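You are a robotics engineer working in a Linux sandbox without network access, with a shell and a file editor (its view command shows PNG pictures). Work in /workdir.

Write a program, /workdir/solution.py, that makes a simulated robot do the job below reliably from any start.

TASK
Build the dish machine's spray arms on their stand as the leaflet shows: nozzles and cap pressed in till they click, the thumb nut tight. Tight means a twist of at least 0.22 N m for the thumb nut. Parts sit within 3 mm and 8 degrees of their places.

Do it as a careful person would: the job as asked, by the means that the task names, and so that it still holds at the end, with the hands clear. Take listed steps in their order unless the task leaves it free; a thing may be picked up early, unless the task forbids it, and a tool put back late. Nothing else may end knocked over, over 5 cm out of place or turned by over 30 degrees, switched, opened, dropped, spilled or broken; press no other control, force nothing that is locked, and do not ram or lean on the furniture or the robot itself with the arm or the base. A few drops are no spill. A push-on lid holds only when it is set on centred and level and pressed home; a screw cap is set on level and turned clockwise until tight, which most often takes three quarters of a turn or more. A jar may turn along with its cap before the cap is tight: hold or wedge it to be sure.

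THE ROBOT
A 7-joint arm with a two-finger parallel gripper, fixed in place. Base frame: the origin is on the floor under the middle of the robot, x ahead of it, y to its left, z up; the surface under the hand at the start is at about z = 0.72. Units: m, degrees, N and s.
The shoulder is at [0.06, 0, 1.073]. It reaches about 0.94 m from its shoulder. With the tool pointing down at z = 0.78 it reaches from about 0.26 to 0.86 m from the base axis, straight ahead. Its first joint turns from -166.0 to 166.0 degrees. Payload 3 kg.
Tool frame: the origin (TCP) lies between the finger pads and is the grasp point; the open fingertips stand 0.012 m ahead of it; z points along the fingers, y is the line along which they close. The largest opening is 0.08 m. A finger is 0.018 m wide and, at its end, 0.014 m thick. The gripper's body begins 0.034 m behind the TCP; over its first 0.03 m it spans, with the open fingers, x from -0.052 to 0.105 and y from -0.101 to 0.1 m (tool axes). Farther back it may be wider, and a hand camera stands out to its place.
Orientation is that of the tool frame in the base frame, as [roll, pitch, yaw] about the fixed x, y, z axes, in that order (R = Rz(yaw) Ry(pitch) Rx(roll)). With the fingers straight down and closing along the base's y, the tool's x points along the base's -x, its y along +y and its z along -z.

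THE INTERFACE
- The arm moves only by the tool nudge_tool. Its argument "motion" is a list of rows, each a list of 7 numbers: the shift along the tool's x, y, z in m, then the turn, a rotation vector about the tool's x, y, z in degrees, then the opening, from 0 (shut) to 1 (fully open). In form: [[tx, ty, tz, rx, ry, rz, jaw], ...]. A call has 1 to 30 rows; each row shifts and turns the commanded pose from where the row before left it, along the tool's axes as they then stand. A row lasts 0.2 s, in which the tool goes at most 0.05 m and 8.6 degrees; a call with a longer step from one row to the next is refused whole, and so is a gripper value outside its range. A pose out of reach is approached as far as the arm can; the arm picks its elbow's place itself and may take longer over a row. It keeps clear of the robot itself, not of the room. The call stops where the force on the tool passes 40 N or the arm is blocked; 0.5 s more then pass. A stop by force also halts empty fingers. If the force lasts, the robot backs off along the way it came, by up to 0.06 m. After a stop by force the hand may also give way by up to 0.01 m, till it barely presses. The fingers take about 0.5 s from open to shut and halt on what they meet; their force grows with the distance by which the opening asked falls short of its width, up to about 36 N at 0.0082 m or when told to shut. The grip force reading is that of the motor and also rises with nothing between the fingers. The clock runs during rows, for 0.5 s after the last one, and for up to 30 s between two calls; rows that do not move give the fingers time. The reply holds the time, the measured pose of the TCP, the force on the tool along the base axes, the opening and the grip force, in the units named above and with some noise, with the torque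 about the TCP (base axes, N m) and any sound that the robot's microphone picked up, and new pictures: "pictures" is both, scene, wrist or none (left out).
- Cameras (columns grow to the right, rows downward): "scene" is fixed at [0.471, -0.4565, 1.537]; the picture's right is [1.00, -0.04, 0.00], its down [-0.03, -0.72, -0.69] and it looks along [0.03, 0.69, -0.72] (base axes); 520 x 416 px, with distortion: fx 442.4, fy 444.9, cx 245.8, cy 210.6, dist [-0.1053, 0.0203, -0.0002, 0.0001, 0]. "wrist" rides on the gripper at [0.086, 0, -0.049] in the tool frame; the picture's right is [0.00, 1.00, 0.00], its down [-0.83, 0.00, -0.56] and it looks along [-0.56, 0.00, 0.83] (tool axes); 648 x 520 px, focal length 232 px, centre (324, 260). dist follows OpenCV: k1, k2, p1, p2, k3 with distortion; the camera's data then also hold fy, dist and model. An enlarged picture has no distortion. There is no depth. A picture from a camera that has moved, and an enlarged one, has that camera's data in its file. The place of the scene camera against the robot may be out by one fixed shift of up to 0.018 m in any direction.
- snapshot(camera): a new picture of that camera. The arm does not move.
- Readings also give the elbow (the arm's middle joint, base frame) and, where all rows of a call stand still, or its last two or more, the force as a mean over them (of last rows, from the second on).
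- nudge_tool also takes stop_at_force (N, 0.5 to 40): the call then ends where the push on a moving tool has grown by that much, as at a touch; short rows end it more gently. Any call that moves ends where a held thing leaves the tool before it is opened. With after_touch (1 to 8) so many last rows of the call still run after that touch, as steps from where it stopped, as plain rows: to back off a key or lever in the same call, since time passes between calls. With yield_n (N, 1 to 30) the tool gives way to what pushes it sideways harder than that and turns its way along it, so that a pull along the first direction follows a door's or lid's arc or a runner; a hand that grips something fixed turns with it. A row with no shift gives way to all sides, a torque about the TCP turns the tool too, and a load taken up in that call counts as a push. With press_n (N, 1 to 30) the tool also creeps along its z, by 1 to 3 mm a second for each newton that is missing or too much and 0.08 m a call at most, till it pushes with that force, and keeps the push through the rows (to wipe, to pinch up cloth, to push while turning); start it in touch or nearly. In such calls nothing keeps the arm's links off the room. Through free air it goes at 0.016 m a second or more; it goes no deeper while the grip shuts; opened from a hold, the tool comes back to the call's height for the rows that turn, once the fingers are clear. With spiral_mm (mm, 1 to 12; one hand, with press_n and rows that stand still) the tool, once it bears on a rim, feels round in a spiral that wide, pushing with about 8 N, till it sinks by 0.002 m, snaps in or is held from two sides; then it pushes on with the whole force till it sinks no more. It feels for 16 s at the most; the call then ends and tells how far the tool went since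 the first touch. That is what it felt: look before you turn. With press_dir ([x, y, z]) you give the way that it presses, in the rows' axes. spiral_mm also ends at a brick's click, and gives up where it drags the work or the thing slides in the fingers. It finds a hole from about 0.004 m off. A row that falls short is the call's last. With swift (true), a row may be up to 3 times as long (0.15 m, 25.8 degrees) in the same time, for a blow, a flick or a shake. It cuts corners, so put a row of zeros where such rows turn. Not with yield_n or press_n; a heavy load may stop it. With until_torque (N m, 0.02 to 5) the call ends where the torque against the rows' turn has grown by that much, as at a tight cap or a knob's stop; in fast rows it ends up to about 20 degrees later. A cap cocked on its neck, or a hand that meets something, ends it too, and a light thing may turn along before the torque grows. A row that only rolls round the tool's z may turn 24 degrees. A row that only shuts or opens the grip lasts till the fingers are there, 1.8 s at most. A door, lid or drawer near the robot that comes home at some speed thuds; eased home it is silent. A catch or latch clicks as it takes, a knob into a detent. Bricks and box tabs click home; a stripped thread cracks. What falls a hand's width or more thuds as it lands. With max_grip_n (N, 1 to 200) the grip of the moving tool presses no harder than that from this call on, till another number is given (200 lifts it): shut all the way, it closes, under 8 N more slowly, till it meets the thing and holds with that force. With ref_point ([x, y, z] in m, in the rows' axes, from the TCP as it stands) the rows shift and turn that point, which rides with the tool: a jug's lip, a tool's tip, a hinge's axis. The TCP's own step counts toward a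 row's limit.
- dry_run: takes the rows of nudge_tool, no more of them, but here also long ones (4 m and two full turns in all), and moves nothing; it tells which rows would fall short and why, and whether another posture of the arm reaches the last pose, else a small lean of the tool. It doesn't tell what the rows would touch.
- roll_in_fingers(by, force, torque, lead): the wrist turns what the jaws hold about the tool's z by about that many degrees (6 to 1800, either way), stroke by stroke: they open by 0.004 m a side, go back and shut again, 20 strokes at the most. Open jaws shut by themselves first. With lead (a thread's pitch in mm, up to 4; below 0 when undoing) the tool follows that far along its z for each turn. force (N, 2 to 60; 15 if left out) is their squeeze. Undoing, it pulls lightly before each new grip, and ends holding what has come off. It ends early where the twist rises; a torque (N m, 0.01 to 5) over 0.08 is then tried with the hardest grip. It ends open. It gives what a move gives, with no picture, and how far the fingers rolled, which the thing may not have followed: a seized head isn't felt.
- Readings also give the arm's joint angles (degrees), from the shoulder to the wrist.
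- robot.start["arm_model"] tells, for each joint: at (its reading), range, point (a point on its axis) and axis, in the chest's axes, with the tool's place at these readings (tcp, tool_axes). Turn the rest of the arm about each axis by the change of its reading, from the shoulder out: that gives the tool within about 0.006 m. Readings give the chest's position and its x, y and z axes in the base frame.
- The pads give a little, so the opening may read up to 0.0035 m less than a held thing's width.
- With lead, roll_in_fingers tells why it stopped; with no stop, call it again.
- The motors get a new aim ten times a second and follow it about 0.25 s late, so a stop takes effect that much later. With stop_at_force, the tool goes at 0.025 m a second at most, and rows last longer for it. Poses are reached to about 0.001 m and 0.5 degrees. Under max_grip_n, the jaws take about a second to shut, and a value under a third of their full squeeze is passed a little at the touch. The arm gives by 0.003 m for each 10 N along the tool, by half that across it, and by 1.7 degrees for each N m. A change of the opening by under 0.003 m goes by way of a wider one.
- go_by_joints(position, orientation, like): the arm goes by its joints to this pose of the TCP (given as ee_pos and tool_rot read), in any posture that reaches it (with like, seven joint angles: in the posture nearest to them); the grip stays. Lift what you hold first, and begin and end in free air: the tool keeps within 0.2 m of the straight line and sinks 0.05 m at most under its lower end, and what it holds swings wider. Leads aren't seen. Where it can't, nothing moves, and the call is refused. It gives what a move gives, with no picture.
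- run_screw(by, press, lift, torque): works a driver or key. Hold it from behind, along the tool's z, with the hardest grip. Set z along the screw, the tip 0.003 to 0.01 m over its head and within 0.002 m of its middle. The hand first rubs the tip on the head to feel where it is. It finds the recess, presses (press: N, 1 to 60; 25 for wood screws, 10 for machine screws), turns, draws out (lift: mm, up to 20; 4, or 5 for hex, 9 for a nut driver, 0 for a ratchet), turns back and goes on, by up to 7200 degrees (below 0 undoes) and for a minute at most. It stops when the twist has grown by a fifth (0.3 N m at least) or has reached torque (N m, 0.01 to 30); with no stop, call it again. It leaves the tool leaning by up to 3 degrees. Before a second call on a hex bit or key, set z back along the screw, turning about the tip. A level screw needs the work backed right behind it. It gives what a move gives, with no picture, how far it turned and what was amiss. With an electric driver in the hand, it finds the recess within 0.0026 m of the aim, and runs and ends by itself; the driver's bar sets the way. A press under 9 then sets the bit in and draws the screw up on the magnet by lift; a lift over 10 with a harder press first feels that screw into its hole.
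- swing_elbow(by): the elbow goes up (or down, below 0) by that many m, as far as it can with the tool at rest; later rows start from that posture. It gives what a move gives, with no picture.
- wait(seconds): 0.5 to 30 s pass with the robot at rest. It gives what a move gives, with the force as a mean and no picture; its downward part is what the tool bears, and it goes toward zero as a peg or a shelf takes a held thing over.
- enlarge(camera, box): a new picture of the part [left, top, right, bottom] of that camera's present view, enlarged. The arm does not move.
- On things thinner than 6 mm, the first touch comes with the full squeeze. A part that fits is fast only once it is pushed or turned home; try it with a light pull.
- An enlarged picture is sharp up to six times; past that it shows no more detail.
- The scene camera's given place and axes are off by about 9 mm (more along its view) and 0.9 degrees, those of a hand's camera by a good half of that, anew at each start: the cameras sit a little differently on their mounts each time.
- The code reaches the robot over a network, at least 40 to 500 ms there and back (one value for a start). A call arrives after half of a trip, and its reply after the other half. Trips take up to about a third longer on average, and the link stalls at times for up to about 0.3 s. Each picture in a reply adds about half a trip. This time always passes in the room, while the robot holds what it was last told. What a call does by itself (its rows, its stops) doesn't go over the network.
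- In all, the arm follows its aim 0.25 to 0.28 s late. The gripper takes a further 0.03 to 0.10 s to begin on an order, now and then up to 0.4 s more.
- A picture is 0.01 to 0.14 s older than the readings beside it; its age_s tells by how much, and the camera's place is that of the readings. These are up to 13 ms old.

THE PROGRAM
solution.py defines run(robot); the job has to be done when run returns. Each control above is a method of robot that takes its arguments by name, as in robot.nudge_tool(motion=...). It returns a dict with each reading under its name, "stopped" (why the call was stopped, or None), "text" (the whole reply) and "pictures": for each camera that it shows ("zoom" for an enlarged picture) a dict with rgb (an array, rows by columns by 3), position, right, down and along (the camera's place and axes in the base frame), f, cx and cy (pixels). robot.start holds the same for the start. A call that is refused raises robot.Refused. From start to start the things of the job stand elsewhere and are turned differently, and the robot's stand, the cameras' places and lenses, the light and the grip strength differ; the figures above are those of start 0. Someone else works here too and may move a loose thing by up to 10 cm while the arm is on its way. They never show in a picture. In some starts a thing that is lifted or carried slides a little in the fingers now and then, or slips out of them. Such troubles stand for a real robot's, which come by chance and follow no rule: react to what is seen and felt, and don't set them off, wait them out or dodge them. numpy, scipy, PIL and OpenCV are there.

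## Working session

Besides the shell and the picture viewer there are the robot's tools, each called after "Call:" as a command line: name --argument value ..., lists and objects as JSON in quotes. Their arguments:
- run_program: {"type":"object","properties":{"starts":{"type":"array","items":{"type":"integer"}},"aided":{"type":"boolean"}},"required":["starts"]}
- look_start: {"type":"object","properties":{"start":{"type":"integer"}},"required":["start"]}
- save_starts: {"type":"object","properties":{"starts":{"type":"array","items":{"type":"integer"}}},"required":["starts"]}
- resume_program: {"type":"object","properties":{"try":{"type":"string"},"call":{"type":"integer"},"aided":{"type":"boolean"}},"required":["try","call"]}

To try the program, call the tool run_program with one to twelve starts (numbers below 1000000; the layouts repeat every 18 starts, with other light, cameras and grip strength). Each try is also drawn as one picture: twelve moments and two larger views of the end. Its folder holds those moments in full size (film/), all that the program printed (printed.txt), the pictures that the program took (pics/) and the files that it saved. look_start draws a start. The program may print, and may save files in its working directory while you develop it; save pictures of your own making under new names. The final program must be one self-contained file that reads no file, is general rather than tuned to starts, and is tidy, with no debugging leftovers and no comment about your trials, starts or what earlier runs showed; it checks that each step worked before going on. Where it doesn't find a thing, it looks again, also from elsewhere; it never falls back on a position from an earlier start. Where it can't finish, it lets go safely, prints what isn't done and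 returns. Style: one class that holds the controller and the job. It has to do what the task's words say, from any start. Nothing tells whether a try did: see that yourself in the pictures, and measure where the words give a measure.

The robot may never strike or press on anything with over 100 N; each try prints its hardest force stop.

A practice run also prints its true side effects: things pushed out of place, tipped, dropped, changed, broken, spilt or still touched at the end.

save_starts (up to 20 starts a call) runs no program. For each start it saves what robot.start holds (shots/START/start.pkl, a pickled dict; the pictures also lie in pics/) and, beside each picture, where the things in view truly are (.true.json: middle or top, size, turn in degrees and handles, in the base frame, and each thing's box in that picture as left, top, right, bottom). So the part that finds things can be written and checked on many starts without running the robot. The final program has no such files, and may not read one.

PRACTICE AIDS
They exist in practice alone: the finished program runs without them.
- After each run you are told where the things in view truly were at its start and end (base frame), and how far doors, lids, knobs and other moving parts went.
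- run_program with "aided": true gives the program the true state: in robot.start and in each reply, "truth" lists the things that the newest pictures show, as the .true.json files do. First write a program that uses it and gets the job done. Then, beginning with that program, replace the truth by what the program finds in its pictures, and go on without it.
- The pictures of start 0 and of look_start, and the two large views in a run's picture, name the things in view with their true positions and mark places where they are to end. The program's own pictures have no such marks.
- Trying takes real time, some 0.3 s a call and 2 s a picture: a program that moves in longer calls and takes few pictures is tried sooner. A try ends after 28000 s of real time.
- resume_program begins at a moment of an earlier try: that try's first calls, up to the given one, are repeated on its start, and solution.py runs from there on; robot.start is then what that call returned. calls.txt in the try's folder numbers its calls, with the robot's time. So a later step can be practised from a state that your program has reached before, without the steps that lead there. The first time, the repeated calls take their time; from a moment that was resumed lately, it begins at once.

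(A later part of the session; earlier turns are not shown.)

Call:
run_program --starts '[49,48,52,44,46,54,63,68]'

```text
start 49: the program ran to its end; ended at 713 s after 467 calls; force stops 0; side effects: none; picture: runs/022_start49/film.png
truly, at the start (base frame, m): spindle stand middle [0.478, -0.09, 0.785], turned -90.0 degrees; thrust ring middle [0.601, -0.004, 0.725], turned -131.0 degrees; square hub middle [0.478, 0.287, 0.763], turned 133.0 degrees; long wash arm middle [0.313, -0.097, 0.73], turned -90.0 degrees; square spacer middle [0.579, 0.265, 0.74], turned 48.0 degrees; short rinse arm middle [0.463, 0.376, 0.735], turned -177.0 degrees; bronze collar middle [0.246, 0.125, 0.725], turned -168.0 degrees; thumb nut middle [0.463, 0.119, 0.728], turned -27.0 degrees; wash nozzle middle [0.274, -0.433, 0.732], turned 7.0 degrees; wash nozzle middle [0.401, -0.223, 0.732], turned -153.0 degrees; wash nozzle middle [0.24, -0.065, 0.732], turned -156.0 degrees; wash nozzle middle [0.617, -0.273, 0.732], turned 10.0 degrees; wash nozzle middle [0.443, -0.575, 0.732], turned -112.0 degrees; wash nozzle middle [0.607, -0.469, 0.732], turned 148.0 degrees; corner nozzle middle [0.585, -0.227, 0.732], turned 2.0 degrees; corner nozzle middle [0.275, -0.383, 0.732], turned 148.0 degrees
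truly, at the end (base frame, m): spindle stand middle [0.478, -0.09, 0.785], turned -90.0 degrees; thrust ring middle [0.478, -0.09, 0.74], turned -120.0 degrees; square hub middle [0.478, -0.09, 0.779], turned 88.0 degrees; long wash arm middle [0.478, -0.09, 0.765], turned -90.0 degrees; square spacer middle [0.478, -0.09, 0.787], turned -1.0 degrees; short rinse arm middle [0.478, -0.089, 0.806], turned 177.0 degrees; bronze collar middle [0.478, -0.09, 0.819], turned 177.0 degrees; thumb nut middle [0.478, -0.09, 0.832], turned -170.0 degrees; spindle cap middle [0.478, -0.09, 0.85], turned 83.0 degrees; wash nozzle middle [0.478, 0.001, 0.778], turned 66.0 degrees; wash nozzle middle [0.478, -0.038, 0.778], turned -70.0 degrees; wash nozzle middle [0.478, -0.22, 0.778], turned 166.0 degrees; wash nozzle middle [0.478, -0.142, 0.778], turned -47.0 degrees; wash nozzle middle [0.478, -0.181, 0.778], turned -117.0 degrees; wash nozzle middle [0.478, 0.04, 0.778], turned 175.0 degrees; corner nozzle middle [0.478, 0.079, 0.778], turned 74.0 degrees
The spray arms are built.

start 48: the program ran to its end; ended at 347 s after 217 calls; force stops 0; side effects: none; picture: runs/022_start48/film.png
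truly, at the start (base frame, m): spindle stand middle [0.496, -0.172, 0.785], turned -91.0 degrees; thrust ring middle [0.602, 0.268, 0.731], turned -10.0 degrees; square hub middle [0.56, 0.152, 0.763], turned 79.0 degrees; long wash arm middle [0.314, -0.147, 0.73], turned -89.0 degrees; square spacer middle [0.581, 0.074, 0.737], turned 159.0 degrees; short rinse arm middle [0.428, 0.336, 0.733], turned 161.0 degrees; bronze collar middle [0.265, 0.137, 0.725], turned -4.0 degrees; thumb nut middle [0.334, 0.145, 0.736], turned -74.0 degrees; spindle cap middle [0.495, 0.135, 0.736], turned -63.0 degrees; wash nozzle middle [0.378, -0.572, 0.732], turned -3.0 degrees; wash nozzle middle [0.283, -0.396, 0.732], turned 48.0 degrees; wash nozzle middle [0.248, -0.282, 0.732], turned 30.0 degrees; wash nozzle middle [0.39, -0.254, 0.732], turned 5.0 degrees; wash nozzle middle [0.377, -0.307, 0.732], turned 83.0 degrees; wash nozzle middle [0.306, -0.555, 0.732], turned -180.0 degrees; corner nozzle middle [0.255, -0.417, 0.732], turned 135.0 degrees
truly, at the end (base frame, m): spindle stand middle [0.496, -0.172, 0.785], turned -91.0 degrees; thrust ring middle [0.615, 0.237, 0.729], turned -26.0 degrees; square hub middle [0.56, 0.152, 0.763], turned 79.0 degrees; long wash arm middle [0.314, -0.147, 0.73], turned -89.0 degrees; square spacer middle [0.581, 0.074, 0.737], turned 159.0 degrees; short rinse arm middle [0.428, 0.336, 0.733], turned 161.0 degrees; bronze collar middle [0.265, 0.137, 0.725], turned -4.0 degrees; thumb nut middle [0.334, 0.145, 0.736], turned -74.0 degrees; spindle cap middle [0.495, 0.135, 0.736], turned -63.0 degrees; wash nozzle middle [0.378, -0.572, 0.732], turned -3.0 degrees; wash nozzle middle [0.283, -0.396, 0.732], turned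 48.0 degrees; wash nozzle middle [0.248, -0.282, 0.732], turned 30.0 degrees; wash nozzle middle [0.39, -0.254, 0.732], turned 5.0 degrees; wash nozzle middle [0.377, -0.307, 0.732], turned 83.0 degrees; wash nozzle middle [0.306, -0.555, 0.732], turned -180.0 degrees; corner nozzle middle [0.255, -0.417, 0.732], turned 135.0 degrees
Stopped: the thrust ring could not be fitted. Not done: thrust ring, hub, wash arm, wash nozzle, wash nozzle, wash nozzle, wash nozzle, wash nozzle, wash nozzle, corner nozzle, corner nozzle, spacer, rinse arm, collar, thumb nut, rinse nozzle, rinse nozzle, rinse nozzle, rinse nozzle, cap.

start 52: the program ran to its end; ended at 782 s after 477 calls; force stops 1, the hardest at 40 N; side effects: none; picture: runs/022_start52/film.png
truly, at the start (base frame, m): spindle stand middle [0.403, 0.447, 0.785], turned -43.0 degrees; thrust ring middle [0.105, 0.6, 0.733], turned -103.0 degrees; square hub middle [0.063, 0.47, 0.759], turned -91.0 degrees; long wash arm middle [0.283, 0.312, 0.73], turned -45.0 degrees; square spacer middle [0.231, 0.666, 0.74], turned 8.0 degrees; short rinse arm middle [0.081, 0.68, 0.736], turned 45.0 degrees; bronze collar middle [-0.016, 0.528, 0.725], turned -14.0 degrees; thumb nut middle [0.438, 0.556, 0.728], turned -150.0 degrees; spindle cap middle [0.181, 0.833, 0.729], turned -158.0 degrees; wash nozzle middle [0.327, 0.194, 0.732], turned 145.0 degrees; wash nozzle middle [0.513, 0.01, 0.732], turned -58.0 degrees; wash nozzle middle [0.382, 0.142, 0.732], turned -142.0 degrees; wash nozzle middle [0.6, 0.349, 0.732], turned 144.0 degrees; wash nozzle middle [0.67, 0.032, 0.732], turned 86.0 degrees; wash nozzle middle [0.448, 0.236, 0.732], turned -84.0 degrees; corner nozzle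 middle [0.694, 0.248, 0.732], turned 21.0 degrees
truly, at the end (base frame, m): spindle stand middle [0.403, 0.447, 0.785], turned -43.0 degrees; long wash arm middle [0.403, 0.447, 0.765], turned -44.0 degrees; square spacer middle [0.404, 0.447, 0.787], turned -44.0 degrees; short rinse arm middle [0.404, 0.447, 0.806], turned 45.0 degrees; bronze collar middle [0.403, 0.447, 0.819], turned -13.0 degrees; thumb nut middle [0.403, 0.447, 0.832], turned 98.0 degrees; spindle cap middle [0.403, 0.447, 0.85], turned 171.0 degrees; wash nozzle middle [0.497, 0.357, 0.778], turned 117.0 degrees; wash nozzle middle [0.309, 0.537, 0.778], turned -41.0 degrees; wash nozzle middle [0.469, 0.384, 0.778], turned -82.0 degrees; wash nozzle middle [0.441, 0.411, 0.778], turned 95.0 degrees; wash nozzle middle [0.338, 0.51, 0.778], turned 81.0 degrees; wash nozzle middle [0.366, 0.483, 0.778], turned 64.0 degrees; corner nozzle middle [0.525, 0.33, 0.778], turned 64.0 degrees; corner nozzle middle [0.281, 0.564, 0.778], turned -88.0 degrees; rinse nozzle middle [0.474, 0.518, 0.817], turned 65.0 degrees
The spray arms are built.

start 44: the program ran to its end; ended at 1003 s after 627 calls; force stops 0; side effects: none; picture: runs/022_start44/film.png
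truly, at the start (base frame, m): spindle stand middle [0.458, 0.005, 0.785], turned -90.0 degrees; thrust ring middle [0.25, 0.298, 0.725], turned -173.0 degrees; square hub middle [0.275, 0.399, 0.758], turned -71.0 degrees; long wash arm middle [0.301, 0.026, 0.73], turned -90.0 degrees; square spacer middle [0.527, 0.347, 0.74], turned 46.0 degrees; short rinse arm middle [0.445, 0.424, 0.736], turned -1.0 degrees; bronze collar middle [0.593, 0.339, 0.732], turned -64.0 degrees; thumb nut middle [0.412, 0.266, 0.736], turned -88.0 degrees; spindle cap middle [0.622, 0.197, 0.729], turned -27.0 degrees; wash nozzle middle [0.558, -0.304, 0.732], turned 87.0 degrees; wash nozzle middle [0.547, -0.419, 0.732], turned 143.0 degrees; wash nozzle middle [0.359, -0.175, 0.732], turned 116.0 degrees; wash nozzle middle [0.469, -0.46, 0.732], turned -147.0 degrees; wash nozzle middle [0.256, -0.199, 0.732], turned -136.0 degrees; wash nozzle middle [0.567, -0.249, 0.732], turned -52.0 degrees; corner nozzle middle [0.299, -0.227, 0.732], turned 104.0 degrees
truly, at the end (base frame, m): spindle stand middle [0.458, 0.005, 0.785], turned -90.0 degrees; long wash arm middle [0.458, 0.005, 0.765], turned -90.0 degrees; square spacer middle [0.458, 0.005, 0.787], turned -1.0 degrees; short rinse arm middle [0.458, 0.005, 0.806], turned -2.0 degrees; bronze collar middle [0.458, 0.005, 0.819], turned 144.0 degrees; thumb nut middle [0.458, 0.005, 0.832], turned -170.0 degrees; spindle cap middle [0.458, 0.005, 0.85], turned -29.0 degrees; wash nozzle middle [0.458, 0.057, 0.778], turned 118.0 degrees; wash nozzle middle [0.458, -0.047, 0.778], turned 58.0 degrees; wash nozzle middle [0.458, 0.096, 0.778], turned -179.0 degrees; wash nozzle middle [0.458, -0.086, 0.778],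 turned -59.0 degrees; wash nozzle middle [0.459, 0.135, 0.778], turned -130.0 degrees; wash nozzle middle [0.457, -0.125, 0.778], turned 119.0 degrees; corner nozzle middle [0.457, -0.164, 0.778], turned 148.0 degrees; corner nozzle middle [0.459, 0.174, 0.778], turned -86.0 degrees; rinse nozzle middle [0.513, 0.003, 0.817], turned -71.0 degrees
The spray arms are built.

start 46: the program ran to its end; ended at 772 s after 466 calls; force stops 0; side effects: none; picture: runs/022_start46/film.png
truly, at the start (base frame, m): spindle stand middle [0.469, -0.067, 0.785], turned -84.0 degrees; thrust ring middle [0.497, 0.19, 0.733], turned 3.0 degrees; square hub middle [0.428, 0.206, 0.763], turned 81.0 degrees; long wash arm middle [0.308, -0.04, 0.73], turned -90.0 degrees; square spacer middle [0.547, 0.281, 0.74], turned -32.0 degrees; short rinse arm middle [0.475, 0.445, 0.728], turned -168.0 degrees; bronze collar middle [0.571, 0.185, 0.73], turned -42.0 degrees; spindle cap middle [0.339, 0.362, 0.736], turned 56.0 degrees; wash nozzle middle [0.58, -0.356, 0.732], turned -70.0 degrees; wash nozzle middle [0.47, -0.451, 0.732], turned -120.0 degrees; wash nozzle middle [0.284, -0.309, 0.732], turned 147.0 degrees; wash nozzle middle [0.359, -0.216, 0.732], turned -115.0 degrees; wash nozzle middle [0.292, -0.411, 0.732], turned -176.0 degrees; wash nozzle middle [0.35, -0.533, 0.732], turned -103.0 degrees; corner nozzle middle [0.408, -0.472, 0.732], turned -155.0 degrees; corner nozzle middle [0.601, -0.22, 0.732], turned 69.0 degrees
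truly, at the end (base frame, m): spindle stand middle [0.469, -0.067, 0.785], turned -84.0 degrees; thrust ring middle [0.469, -0.067, 0.74], turned -58.0 degrees; long wash arm middle [0.468, -0.067, 0.765], turned -84.0 degrees; square spacer middle [0.469, -0.067, 0.787], turned -85.0 degrees; short rinse arm middle [0.469, -0.067, 0.806], turned -176.0 degrees; bronze collar middle [0.469, -0.067, 0.819], turned -10.0 degrees; thumb nut middle [0.469, -0.067, 0.832], turned -45.0 degrees; spindle cap middle [0.469, -0.067, 0.85], turned -60.0 degrees; wash nozzle middle [0.477, -0.157, 0.778], turned -56.0 degrees; wash nozzle middle [0.473, -0.118, 0.778], turned -118.0 degrees; wash nozzle middle [0.459, 0.024, 0.778], turned -155.0 degrees; wash nozzle middle [0.463, -0.015, 0.778], turned 17.0 degrees; wash nozzle middle [0.481, -0.196, 0.778], turned -119.0 degrees; wash nozzle middle [0.455, 0.063, 0.778], turned 55.0 degrees; corner nozzle middle [0.451, 0.102, 0.778], turned -47.0 degrees; corner nozzle middle [0.485, -0.235, 0.778], turned 55.0 degrees
The spray arms are built.

start 54: the program ran to its end; ended at 1048 s after 748 calls; force stops 1, the hardest at 40 N; side effects: none; picture: runs/022_start54/film.png
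truly, at the start (base frame, m): spindle stand middle [0.471, 0.339, 0.785], turned -45.0 degrees; thrust ring middle [0.086, 0.473, 0.733], turned 105.0 degrees; square hub middle [0.206, 0.417, 0.763], turned 20.0 degrees; long wash arm middle [0.358, 0.217, 0.73], turned -45.0 degrees; square spacer middle [0.352, 0.558, 0.74], turned -166.0 degrees; short rinse arm middle [0.146, 0.731, 0.733], turned 179.0 degrees; bronze collar middle [0.289, 0.643, 0.733], turned 163.0 degrees; thumb nut middle [0.173, 0.561, 0.736], turned 119.0 degrees; spindle cap middle [0.313, 0.462, 0.729], turned -22.0 degrees; wash nozzle middle [0.645, 0.39, 0.732], turned -150.0 degrees; wash nozzle middle [0.422, 0.077, 0.732], turned -136.0 degrees; wash nozzle middle [0.655, -0.092, 0.732], turned -144.0 degrees; wash nozzle middle [0.762, 0.206, 0.729], turned 168.0 degrees; wash nozzle middle [0.875, 0.138, 0.732], turned 112.0 degrees; wash nozzle middle [0.853, 0.012, 0.732], turned 40.0 degrees; corner nozzle middle [0.55, -0.052, 0.732], turned -140.0 degrees
truly, at the end (base frame, m): spindle stand middle [0.471, 0.339, 0.785], turned -45.0 degrees; thrust ring middle [0.471, 0.339, 0.74], turned 32.0 degrees; long wash arm middle [0.471, 0.339, 0.765], turned -45.0 degrees; square spacer middle [0.471, 0.338, 0.787], turned 133.0 degrees; short rinse arm middle [0.471, 0.339, 0.806], turned 41.0 degrees; bronze collar middle [0.471, 0.339, 0.819], turned 167.0 degrees; thumb nut middle [0.471, 0.339, 0.832], turned -27.0 degrees; spindle cap middle [0.313, 0.462, 0.729], turned -22.0 degrees; wash nozzle middle [0.507, 0.302, 0.778], turned 161.0 degrees; wash nozzle middle [0.434, 0.375, 0.778], turned -7.0 degrees; wash nozzle middle [0.535, 0.274, 0.778], turned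 -130.0 degrees; wash nozzle middle [0.379, 0.431, 0.778], turned 147.0 degrees; wash nozzle middle [0.563, 0.247, 0.778], turned 107.0 degrees; wash nozzle middle [0.406, 0.403, 0.778], turned 33.0 degrees; corner nozzle middle [0.351, 0.458, 0.778], turned -128.0 degrees; corner nozzle middle [0.59, 0.219, 0.778], turned 30.0 degrees
Stopped: the rinse nozzle could not be fitted. Not done: rinse nozzle, cap.

start 63: the program ran to its end; ended at 761 s after 491 calls; force stops 0; side effects: none; picture: runs/022_start63/film.png
truly, at the start (base frame, m): spindle stand middle [0.408, 0.274, 0.785], turned -50.0 degrees; thrust ring middle [0.119, 0.474, 0.733], turned 74.0 degrees; square hub middle [0.032, 0.421, 0.755], turned -67.0 degrees; long wash arm middle [0.295, 0.169, 0.73], turned -43.0 degrees; square spacer middle [0.245, 0.408, 0.737], turned -119.0 degrees; short rinse arm middle [0.078, 0.658, 0.732], turned -101.0 degrees; bronze collar middle [0.29, 0.617, 0.733], turned 93.0 degrees; thumb nut middle [0.385, 0.514, 0.728], turned 111.0 degrees; spindle cap middle [0.289, 0.522, 0.736], turned 30.0 degrees; wash nozzle middle [0.535, 0.124, 0.729], turned 47.0 degrees; wash nozzle middle [0.787, 0.103, 0.732], turned -156.0 degrees; wash nozzle middle [0.636, -0.117, 0.732], turned -75.0 degrees; wash nozzle middle [0.48, 0.454, 0.732], turned -128.0 degrees; wash nozzle middle [0.698, -0.031, 0.732], turned -1.0 degrees; wash nozzle middle [0.593, 0.299, 0.732], turned -114.0 degrees; corner nozzle middle [0.461, -0.007, 0.732], turned 10.0 degrees
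truly, at the end (base frame, m): spindle stand middle [0.408, 0.274, 0.785], turned -50.0 degrees; long wash arm middle [0.408, 0.274, 0.765], turned -50.0 degrees; square spacer middle [0.408, 0.274, 0.787], turned -141.0 degrees; short rinse arm middle [0.408, 0.274, 0.806], turned -142.0 degrees; bronze collar middle [0.409, 0.274, 0.819], turned 14.0 degrees; thumb nut middle [0.408, 0.274, 0.832], turned 43.0 degrees; spindle cap middle [0.408, 0.274, 0.85], turned -34.0 degrees; wash nozzle middle [0.492, 0.175, 0.778], turned 115.0 degrees; wash nozzle middle [0.324, 0.373, 0.778], turned -62.0 degrees; wash nozzle middle [0.467, 0.205, 0.778], turned -66.0 degrees; wash nozzle middle [0.349, 0.344, 0.778], turned -83.0 degrees; wash nozzle middle [0.374, 0.314, 0.778], turned -163.0 degrees; wash nozzle middle [0.441, 0.234, 0.778], turned -170.0 degrees; corner nozzle middle [0.517, 0.145, 0.778], turned 4.0 degrees; corner nozzle middle [0.299, 0.403, 0.778], turned -129.0 degrees; rinse nozzle middle [0.329, 0.212, 0.817], turned 85.0 degrees
The spray arms are built.

start 68: the program ran to its end; ended at 1051 s after 615 calls; force stops 2, the hardest at 42 N; side effects: none; picture: runs/022_start68/film.png
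truly, at the start (base frame, m): spindle stand middle [0.515, 0.428, 0.785], turned -48.0 degrees; thrust ring middle [0.222, 0.542, 0.733], turned 132.0 degrees; square hub middle [0.119, 0.518, 0.755], turned -23.0 degrees; long wash arm middle [0.393, 0.322, 0.73], turned -49.0 degrees; square spacer middle [0.385, 0.703, 0.74], turned -133.0 degrees; short rinse arm middle [0.17, 0.751, 0.734], turned 22.0 degrees; bronze collar middle [0.305, 0.586, 0.733], turned 43.0 degrees; thumb nut middle [0.158, 0.602, 0.736], turned 77.0 degrees; spindle cap middle [0.521, 0.629, 0.729], turned 107.0 degrees; wash nozzle middle [0.828, 0.279, 0.732], turned -123.0 degrees; wash nozzle middle [0.769, 0.35, 0.729], turned -69.0 degrees; wash nozzle middle [0.761, 0.072, 0.732], turned -102.0 degrees; wash nozzle middle [0.372, 0.248, 0.732], turned -125.0 degrees; wash nozzle middle [0.796, 0.365, 0.732], turned 3.0 degrees; wash nozzle middle [0.676, 0.434, 0.732], turned 158.0 degrees; corner nozzle middle [0.588, 0.048, 0.729], turned -37.0 degrees
truly, at the end (base frame, m): spindle stand middle [0.515, 0.428, 0.785], turned -48.0 degrees; thrust ring middle [0.515, 0.427, 0.74], turned 119.0 degrees; square hub middle [0.515, 0.428, 0.779], turned -49.0 degrees; long wash arm middle [0.515, 0.428, 0.765], turned -48.0 degrees; square spacer middle [0.515, 0.428, 0.787], turned -138.0 degrees; short rinse arm middle [0.515, 0.428, 0.806], turned 41.0 degrees; bronze collar middle [0.515, 0.428, 0.819], turned 4.0 degrees; thumb nut middle [0.515, 0.428, 0.832], turned -55.0 degrees; spindle cap middle [0.515, 0.428, 0.85], turned 29.0 degrees; wash nozzle middle [0.454, 0.495, 0.778], turned -152.0 degrees; wash nozzle middle [0.427, 0.524, 0.778], turned 116.0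 degrees; wash nozzle middle [0.48, 0.466, 0.778], turned 86.0 degrees; wash nozzle middle [0.576, 0.361, 0.778], turned -79.0 degrees; wash nozzle middle [0.602, 0.332, 0.778], turned -34.0 degrees; wash nozzle middle [0.55, 0.389, 0.778], turned 12.0 degrees; corner nozzle middle [0.401, 0.553, 0.778], turned 91.0 degrees
The spray arms are built.
```

```bash
cd /workdir && ls && ls src dev && wc -l src/* && cat dev/odd.sh && bash dev/odd.sh 022 | head -150
```

```text
dev
pics
runs
shots
solution.py
src
start0
tmp
dev:
P8.pkl
base.py
build.py
cal.py
data8.py
ed.py
eng.py
hand.py
m1.py
m2.py
m3.py
m4.py
m5.py
mont.py
odd.sh
rec.py
replay.py
t1.py
t10.py
t11.py
t12.py
t13.py
t14.py
t15.py
t16.py
t17.py
t2.py
t3.py
t4.py
t5.py
t6.py
t7.py
t8.py
t9.py
tr.sh
x1.py
x2.py
x3.py
x4.py
x5.py

src:
00_head.py
01_shapes.py
02_hand.py
03_steps.py
10_motion.py
20_vision.py
30_find.py
40_plan.py
50_job.py
  160 src/00_head.py
   78 src/01_shapes.py
   19 src/02_hand.py
   57 src/03_steps.py
  224 src/10_motion.py
  250 src/20_vision.py
  336 src/30_find.py
  130 src/40_plan.py
  316 src/50_job.py
 1570 total
#!/bin/bash
# odd.sh prefix: unusual events of the tries
for d in runs/$1*; do echo "== $d $(grep -E '^[0-9]+ ' $d/trace.txt | tail -1 | tr -s ' ' | cut -d' ' -f1-3) $(grep '# END' $d/trace.txt)"
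awk '/^[0-9]/{n=$1} /# STEP/{s=$3} /FAILED|NOT SEATED|LOSE|SET DOWN|PRESS HOME|FIND WORK|NONE|CRASH|REFUSED|snug [0-9]|thud|crack|passed its limit|left the tool|blocked|short|ASIDE|SLID|PUSH/{x=$0; sub(/ p\[.*q\[[^]]*\]/,"",x); gsub(/ +/," ",x); print "s" s, "c" n, substr(x,1,130)}' $d/trace.txt | head -${2:-14}; done
== runs/022_start44 622 1493/276 1002.6    # END 20 fitted 285 MB
s1 c69  # LOSE hub [ 306.4 -220.5 758.4]
s4 c177  # LOSE wash nozzle [ 584.6 -254.5 720. ]
s8 c274  # PRESS HOME
s13 c368 368 1039/232 626.3 go_by travel<line_up LIKE[ 1 -6 0 156 0 30 -179] HEARD:thud STOPPED:the held thing left the tool; the commanded
s13 c368  # TRAVEL FAILED [458.8 5.2 898.5]
s13 c368  # LOSE collar [535.5 81.9 899. ]
s13 c378  # plan collar 2.3s NONE
s13 c378  # LOSE collar [642.2 282.9 720. ]
s13 c388  # plan collar 2.5s NONE
s13 c388  # LOSE collar [642.2 282.8 720. ]
s13 c398  # plan collar 2.6s NONE
s13 c398  # LOSE collar [642.4 282.6 720. ]
s13 c408  # plan collar 2.1s NONE
s13 c408  # LOSE collar [642.3 282.6 720. ]
== runs/022_start46 466 1273/175 772.0    # END 20 fitted 281 MB
s14 c368  # snug 0.477
== runs/022_start48 217 769/216 347.2    # END 0 fitted 280 MB
s0 c36  # LOSE thrust ring [628.5 235.2 741.6]
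s0 c54 54 459/121 121.6 nudge travel<line_up HEARD:thud STOPPED:stopped in row 3: the held thing left the tool; the commanded pose is
s0 c54  # TRAVEL FAILED [ 498.4 -171.6 897.9]
s0 c54  # LOSE thrust ring [646.1 223. 853.9]
s0 c64  # plan thrust ring 0.1s NONE
s0 c64  # LOSE thrust ring [546.8 -35.2 756.6]
s0 c74  # plan thrust ring 0.0s NONE
s0 c74  # LOSE thrust ring [ 608.8 -765.1 741.6]
s0 c84  # plan thrust ring 0.1s NONE
s0 c84  # LOSE thrust ring [ 159.3 -989. 741.6]
s0 c94  # plan thrust ring 0.1s NONE
s0 c94  # LOSE thrust ring [ 22.9 -789. 741.6]
s0 c104  # plan thrust ring 0.0s NONE
s0 c104  # LOSE thrust ring [ 601.7 -737.1 741.4]
== runs/022_start49 467 1175/155 712.6    # END 20 fitted 284 MB
s14 c369  # snug 0.417
== runs/022_start52 477 1258/151 782.1    # END 20 fitted 281 MB
s1 c70  # plan ASIDE thumb nut 0.5s cost 2.7 grip 0.0 risk 0.0 open 14 tilt 0 lift -1 [438.6 556. 736. ]
s1 c74  # plan ASIDE thumb nut 0.5s cost 0.2 grip 0.0 risk 0.0 open 14 tilt 0 lift -1 [438.7 555.7 736. ]
s1 c78  # SET DOWN True
s10 c247 247 789/128 424.2 nudge let_go<put STOPPED:stopped in row 3: the force on the tool passed its limit at 40 N (the
s14 c379  # snug 0.443
s15 c402 402 1128/140 671.9 nudge let_go<put STOPPED:stopped in row 3: the held thing left the tool; the commanded pose is
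== runs/022_start54 748 1716/196 1047.6    # END 18 fitted 280 MB
s0 c36  # LOSE thrust ring [ 85. 473.5 728. ]
s3 c119 119 530/120 210.5 nudge let_go<put STOPPED:stopped in row 3: the force on the tool passed its limit at 40 N (the
s8 c202  # SET DOWN True
s8 c223  # PRESS HOME
s14 c402  # snug 0.360
s14 c414  # snug 0.253
s14 c426  # snug 0.243
s16 c466 466 1219/163 697.9 nudge let_go<put STOPPED:stopped in row 3: the held thing left the tool; the commanded pose is
s18 c493  # SET DOWN True
s18 c524  # SET DOWN False
s18 c555  # SET DOWN False
s18 c586  # SET DOWN False
s18 c617  # SET DOWN False
s18 c648  # SET DOWN False
== runs/022_start63 491 1236/167 761.1    # END 20 fitted 280 MB
s1 c70  # plan ASIDE wash nozzle 1.1s cost 24.9 grip 24.0 risk 0.0 open 14 tilt 0 lift -1 [533.8 124.5 736.5]
s1 c74  # plan ASIDE wash nozzle 0.5s cost 24.2 grip 24.0 risk 0.0 open 14 tilt 0 lift -1 [533.7 125. 736.5]
s1 c78  # SET DOWN True
s8 c202  # SET DOWN True
s8 c223  # PRESS HOME
s14 c393  # snug 0.430
== runs/022_start68 615 1518/208 1050.5    # END 20 fitted 281 MB
s8 c193  # SET DOWN True
s8 c215  # PRESS HOME
s9 c232 232 808/150 424.8 go_by travel<line_up LIKE[ 15 50 5 79 27 79 -140] STOPPED:the held thing left the tool; the commanded pose is no
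s9 c232  # TRAVEL FAILED [633.4 299.9 813.7]
s9 c232  # LOSE corner nozzle [646. 258.8 823.6]
s9 c239  # SET DOWN True
s9 c262  # PRESS HOME
s10 c286  # SET DOWN True
s10 c313  # PRESS HOME
s10 c326  # NOT SEATED corner nozzle
s11 c333 333 992/172 604.9 nudge fetch STOPPED:stopped in row 3: the held thing left the tool; the commanded pose is
s11 c333  # LOSE spacer [386.2 702.7 754.1]
s14 c477  # snug 0.387
s15 c499 499 1310/190 871.5 nudge let_go<put STOPPED:stopped in row 3: the held thing left the tool; the commanded pose is
```

```bash
cd /workdir && cat src/00_head.py src/01_shapes.py src/02_hand.py src/03_steps.py
```

```text
"""Builds the dish machine's spray arm set on its stand, in the leaflet's order.

Lengths are in mm and angles in degrees; poses are 4 x 4 matrices in the base frame.
A thing's own frame has its origin in the middle of its underside and z upward.
"""
from collections import Counter
from functools import partial
from itertools import islice
from types import SimpleNamespace as Record

import cv2
import numpy as np
from numpy.linalg import inv, norm
from scipy.optimize import least_squares
from scipy.spatial.transform import Rotation

BROWN, PLAIN, RED, YELLOW, GREEN, BLUE = range(6)


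def shift(x=0.0, y=0.0, z=0.0):
    pose = np.eye(4)
    pose[:3, 3] = x, y, z
    return pose


def turn(axis, angle):
    i, j = {"x": (1, 2), "y": (2, 0), "z": (0, 1)}[axis]
    pose = np.eye(4)
    pose[i, i] = pose[j, j] = np.cos(np.radians(angle))
    pose[j, i] = np.sin(np.radians(angle))
    pose[i, j] = -pose[j, i]
    return pose


def pointing(yaw=0.0, tilt=0.0):
    """The tool's axes when it points down; a positive tilt raises the hand camera."""
    return turn("z", yaw) @ turn("x", 180) @ turn("y", tilt)


def heading(vector):
    return np.degrees(np.arctan2(vector[..., 1], vector[..., 0]))


def to_pose(vector):
    """Pose from a shift and a rotation vector."""
    pose = shift(*vector[:3])
    pose[:3, :3] = Rotation.from_rotvec(vector[3:], degrees=True).as_matrix()
    return pose


def to_vector(pose):
    return np.r_[pose[:3, 3], Rotation.from_matrix(pose[:3, :3]).as_rotvec(degrees=True)]


def apply(pose, points):
    return np.asarray(points) @ pose[:3, :3].T + pose[:3, 3]


def unit(vectors):
    return vectors / (norm(vectors, axis=-1, keepdims=True) + 1e-9)


def angle(a, b):
    return np.degrees(np.arccos(np.clip(unit(a) @ unit(b), -1, 1)))


def grid(*axes):
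    return np.stack(np.meshgrid(*axes, indexing="ij"), -1).reshape(-1, len(axes)).astype(float)


def circle(radius, sides=48):
    a = np.arange(sides) * 2 * np.pi / sides
    return radius * np.c_[np.cos(a), np.sin(a)]


def rectangle(x, y, radius=0):
    corners = np.array([(1, 1), (-1, 1), (-1, -1), (1, -1)]) * (x - radius, y - radius)
    if not radius:
        return corners.astype(float)
    a = np.radians(np.arange(4)[:, None] * 90 + np.linspace(0, 90, 7))
    return (corners[:, None] + radius * np.stack([np.cos(a), np.sin(a)], -1)).reshape(-1, 2)


def solid(outline, levels, at=np.eye(4), hollow=False):
    """A convex outline swept along z; a level is z, or (z, growth of the outline there)."""
    z, growth = np.array([v if isinstance(v, tuple) else (v, 0) for v in levels], float).T
    outline = np.array(outline, float)
    normals = unit(np.roll(outline, -1, 0) - outline)[:, ::-1] * (1, -1)
    return Record(outline=outline, normals=normals, offsets=(normals * outline).sum(1), z=z,
                  growth=growth, at=at, back=inv(at), hollow=hollow)


def solid_distance(s, points):
    """Signed distance of points from one solid; a hollow is open at both ends."""
    p = apply(s.back, points)
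    if len(s.outline) >= 48:
        side = np.hypot(p[:, 0], p[:, 1]) - s.outline[0, 0]
    else:
        side = (s.normals @ p[:, :2].T - s.offsets[:, None]).max(0)
    side -= np.interp(p[:, 2], s.z, s.growth)
    end = np.maximum(s.z[0] - p[:, 2], p[:, 2] - s.z[-1]) - s.hollow
    return np.where((side > 0) & (end > 0), np.hypot(side, end), np.maximum(side, end))


def distance(solids, points):
    """Signed distance of points from a union of solids less its hollows."""
    d = np.min([solid_distance(s, points) for s in solids if not s.hollow], 0)
    inside = d < 0
    if inside.any():
        for s in solids:
            if s.hollow:
                d[inside] = np.maximum(d[inside], -solid_distance(s, points[inside]))
    return d


def solid_edges(s, spacing):
    """Samples of a solid's edges: point, tangent and the normals of the two faces that meet."""
    count, before = len(s.outline), np.roll(s.normals, 1, 0)
    mitre = (s.normals + before) / (1 + (s.normals * before).sum(1))[:, None]
    loops = [np.c_[s.outline + g * mitre, np.full(count, z)] for z, g in zip(s.z, s.growth)]
    walls = [unit(np.c_[s.normals * dz, np.full(count, -dg)]) * (-1 if s.hollow else 1)
             for dz, dg in zip(np.diff(s.z), np.diff(s.growth))]
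    lid = np.tile([0.0, 0.0, 1.0], (count, 1))
    faces, rows = [-lid, *walls, lid], []
    for k, loop in enumerate(loops):
        sides = np.roll(loop, -1, 0) - loop
        ends = np.cumsum(norm(sides, axis=1))
        n = max(14, int(ends[-1] / spacing))
        along = (np.arange(n) + 0.5) * ends[-1] / n
        i = np.searchsorted(ends, along)
        points = loop[i] + sides[i] - unit(sides[i]) * (ends[i] - along)[:, None]
        rows.append(np.stack([points, unit(sides[i]), faces[k][i], faces[k + 1][i]], 1))
    for k, wall in enumerate([] if s.hollow else walls):
        rise = loops[k + 1] - loops[k]
        n = int(round(norm(rise[0]) / spacing))
        rows += [np.stack([loops[k] + rise * (j + 0.5) / n, unit(rise), wall, np.roll(wall, 1, 0)], 1)
                 for j in range(n)]
    rows = np.concatenate(rows) @ s.at[:3, :3].T
    rows[:, 0] += s.at[:3, 3]
    return rows


def shape(solids, spacing, colour=PLAIN, period=0):
    """A thing's model; period is the turn about z after which it looks the same (0: round)."""
    kept = []
    for s in solids:
        rows = solid_edges(s, spacing)
        others = [o for o in solids if o is not s and not o.hollow]
        if others and not s.hollow:
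            rows = rows[distance(others, rows[:, 0] - 0.2 * (rows[:, 2] + rows[:, 3])) > 0]
        kept.append(rows)
    points, tangents, left, right = np.concatenate(kept).transpose(1, 0, 2)
    low, high = points.min(0), points.max(0)
    cloud = np.random.default_rng(0).uniform(low, high, (3000, 3))
    return Record(solids=solids, points=points, tangents=tangents, left=left, right=right,
                  sharp=(left * right).sum(1) < 0.78, low=low, high=high, middle=(low + high) / 2,
                  size=norm(high - low), body=cloud[distance(solids, cloud) < 0][:150],
                  colour=colour, period=period, outlines={})


def nozzle(stem, body, top, colour):
    return shape([solid(circle(stem), [(0, -1.2), 1.5, 9]),
                  solid(circle(body), [9, 19.4, (24, top - body)]),
                  solid(circle(2.4), [23.9, 24], hollow=True)], 1.3, colour)


def spray_arm(length, width, height, holes, bore):
    boss = [(30, width), (22, 22), (-22, 22), (-30, width),
            (-30, -width), (-22, -22), (22, -22), (30, -width)]
    return shape([solid(rectangle(length, width, 8), [0, height]), solid(boss, [0, height]),
                  solid(rectangle(12.4, 12.4), [0, height], hollow=True)]
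                 + [solid(circle(bore), [0, height], shift(x), True) for x in holes], 3, period=180)


def washer(radius, colour):
    bore = solid(circle(8.3), [(0, 1.2), 1.2, 8.8, (10, 1.2)], hollow=True)
    return shape([solid(circle(radius), [0, 10]), bore], 2.2, colour)


def cradle(x):
    horn = [(16.2, 35), (24, 35), (24, 45.5), (20, 45.5), (16.2, 40)]
    return [solid(rectangle(6, 24), [15, 35], shift(x))] + [
        solid(horn, [-6, 6], shift(x) @ turn("z", a) @ turn("x", 90)) for a in (90, -90)]


TABLE = 720.0
HIGH = TABLE + 320
UP = np.array([0.0, 0.0, 1.0])
REACHES = (2.4, 1.6, 1.1, 0.7, 0.5, 0.35)
WIDE_REACHES = (6, 4, 3, 2, 1.4, 1, 0.7)
LOOSE = (4, 4, 0.7, 6, 6, 12)
LEVEL = (4, 4, 0.005, 0.005, 0.005, 3)
GRIPPED = (1.5, 1.5, 1.5, 0.5, 3, 0.5)
PACKING = 40000
SEEN = 0.3
HOVER = 50
GIVE = np.array([0.15, 0.15, 0.4])
PITCH = 1.5
TIGHT = 0.22
NUT_HOME = 104
WASH_HOLES = (-52, 52, -91, 91, -130, 130)
CORNER_HOLES = (-169, 169)
RINSE_HOLES = (-55, 55, -100, 100)
RACK_HOLES = grid([-78, -26, 26, 78], [-52, 0, 52], [16])
SHAPES = {
    "robot": shape([solid(rectangle(165, 180), [-40, 0], shift(-60, 45)),
                    solid(circle(85), [0, 140, (250, 45), (410, 45)])], 30),
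    "rack": shape([solid(rectangle(105, 80), [0, 16])]
                  + [solid(circle(5.4), [0, 16], shift(x, y), True) for x, y, _ in RACK_HOLES],
                  6, YELLOW, 180),
    "mat": shape([solid(rectangle(144.5, 110), [0, 8])], 6, GREEN, 180),
    "leaflet": shape([solid(rectangle(210, 1), [0, 297], shift(0, 0, 5) @ turn("x", -30))], 8, period=360),
    "stand": shape([solid(rectangle(170, 50), [4, 15]), solid(circle(8), [15, 100.5, (104.5, -2.2)]),
                    solid(circle(4.9), [104.5, 128.5, (131, -0.9)]), *cradle(-150), *cradle(150)],
                   3, period=180),
    "spindle tip": shape([solid(circle(4.9), [108, 128.5, (131, -0.9)])], 1),
    "thrust ring": washer(21.6, PLAIN),
    "hub": shape([solid(circle(23), [0, 10]), solid(rectangle(12, 12), [10, 66, (69, -1.65)]),
                  solid(circle(8.3), [0, 69], hollow=True)], 2.2, period=90),
    "wash arm": spray_arm(188, 15, 20, WASH_HOLES + CORNER_HOLES, 5.05),
    "wash nozzle": nozzle(4.85, 9.45, 6.35, PLAIN),
    "corner nozzle": nozzle(4.85, 9.45, 6.35, RED),
    "spacer": shape([solid(rectangle(17.6, 17.6, 3.4), [0, 24]),
                     solid(rectangle(12.5, 12.5), [0, 24], hollow=True)], 2.2, period=90),
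    "rinse arm": spray_arm(118, 11, 16, RINSE_HOLES, 4.3),
    "collar": washer(18.6, YELLOW),
    "thumb nut": shape([solid(circle(17.8, 12), [5.4, 16], turn("z", 15)), solid(circle(11), [0, 5.4]),
                        solid(circle(5.25), [0, 16], hollow=True)], 2, period=30),
    "rinse nozzle": nozzle(3.87, 7.95, 4.65, BLUE),
    "cap": shape([solid(circle(9.5), [(0, -0.5), 0.5, 13, (17, -3.4)]),
                  solid(circle(5.1), [0, 8], hollow=True)], 1.3, YELLOW),
}
NOZZLES = ("wash nozzle", "corner nozzle", "rinse nozzle")
REVERSIBLE = ("thrust ring", "spacer", "collar")
SMALL_PARTS = Counter({"thrust ring": 1, "hub": 1, "spacer": 1, "collar": 1, "thumb nut": 1, "cap": 1,
                       "wash nozzle": 6, "corner nozzle": 2, "rinse nozzle": 4})


def block(x, y, z, spacing):
    """Points on the faces of a box that spans the given ranges."""
    points = grid(*(np.linspace(a, b, 2 * int(np.ceil((b - a) / spacing / 2)) + 1) for a, b in (x, y, z)))
    return points[((points == points.min(0)) | (points == points.max(0))).any(1)]


# The hand in the tool frame; a finger's y counts outward from its pad.
PAD_MIDDLE = 3.5
FINGERTIP = 12.0
CAMERA = np.array([86.0, 0.0, -49.0])
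FINGER = np.concatenate([grid(np.linspace(-x, x, 5), np.linspace(0, y, 4), [z]) for x, y, z in (
    (9, 14, FINGERTIP), (9, 14, 4), (9, 15, -5), (10, 20, -14), (10.5, 26, -23), (10.5, 26, -33))])
PALM = np.concatenate([block((-18, 18), (-101, 101), (-60, -34), 10),
                       block((-29, 29), (-101, 101), (-110, -60), 18),
                       block((-52, -28), (-18, 18), (-82, -43), 10),
                       block((30, 80), (-6, 6), (-96, -70), 13),
                       apply(shift(*CAMERA) @ turn("y", -34), block((-17, 14), (-14, 14), (-27, 1), 9))])


def grip(width, at, depth, cost):
    """A hold: the tool's pose in a part's frame, with the fingertips a depth beyond the pose at."""
    return Record(width=width, cost=cost, pose=at @ shift(0, 0, depth - FINGERTIP))


def top_grips(width, lowest, places=(0,)):
    """Holds from above that reach down to a height of the part."""
    holds = []
    for x, rise, tilt in grid(places, [0, 2], range(-30, 31, 10)):
        height = lowest + rise + abs(turn("y", tilt)[2, :3]) @ (9, 0, 4)
        cost = x * x / 60 + 2 * rise + abs(tilt) / 4
        holds.append(grip(width, shift(x, 0, height) @ pointing(0, tilt), 4, cost))
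    return holds


def side_grips(width, waist, length):
    """Holds for a part that has fallen over: from all round on its waist, and by its two ends."""
    holds = [grip(width, shift(0, 0, waist) @ pointing(0, side * tilt), depth, 20 - depth + tilt / 10)
             for depth, tilt, side in grid([5, 2.5, 0.5], [40, 45, 50, 65, 90, 115, 135, 155], [-1, 1])]
    return holds + [grip(length, shift(0, 0, length / 2) @ turn("y", 90) @ turn("z", a), 5, 32)
                    for a in (90, -90) if length < 60]


def step(kind, base, seat, mouth, drop, pressed=False):
    """A part goes on a base at a seat. It is a close fit from mouth, and may be let go from drop, above it."""
    return Record(kind=kind, base=base, seat=seat, mouth=mouth, drop=drop, pressed=pressed,
                  depth=SHAPES[base].high[2] - seat[2, 3])


GRIPS = {
    "thrust ring": top_grips(44, 1.5),
    "hub": top_grips(24, 54) + side_grips(24, 52, 69),
    "wash arm": top_grips(44, 3, (-15, -9, 0, 9, 15)) + top_grips(30, 4, (-41, 41)),
    "wash nozzle": top_grips(18.9, 10.5) + side_grips(18.9, 14, 24),
    "corner nozzle": top_grips(18.9, 10.5) + side_grips(18.9, 14, 24),
    "spacer": top_grips(35.8, 11) + side_grips(35.8, 15, 24),
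    "rinse arm": top_grips(44, 7, (-15, 0, 15)) + top_grips(22, 4, (-41, 41)),
    "collar": top_grips(37.8, 1.5),
    "thumb nut": top_grips(35.4, 4) + side_grips(35.4, 11, 16),
    "rinse nozzle": top_grips(15.9, 10.5) + side_grips(15.9, 14, 24),
    "cap": top_grips(19, 3) + side_grips(19, 7, 17),
}
LEAFLET = [
    step("thrust ring", "stand", shift(0, 0, 15), 88, 78),
    step("hub", "stand", shift(0, 0, 25), 78, 35),
    step("wash arm", "stand", shift(0, 0, 35), 59, 25),
    *[step("wash nozzle", "wash arm", shift(x, 0, 11), 9, 5, True) for x in WASH_HOLES],
    *[step("corner nozzle", "wash arm", shift(x, 0, 11), 9, 5, True) for x in CORNER_HOLES],
    step("spacer", "stand", shift(0, 0, 55), 39, 32),
    step("rinse arm", "stand", shift(0, 0, 79) @ turn("z", 90), 15, 6),
    step("collar", "stand", shift(0, 0, 95), 8, 3),
    step("thumb nut", "stand", shift(0, 0, 113), 18, 5),
    *[step("rinse nozzle", "rinse arm", shift(x, 0, 7), 9, 5, True) for x in RINSE_HOLES],
    step("cap", "stand", shift(0, 0, 122.5), 8.5, 3, True),
]
```

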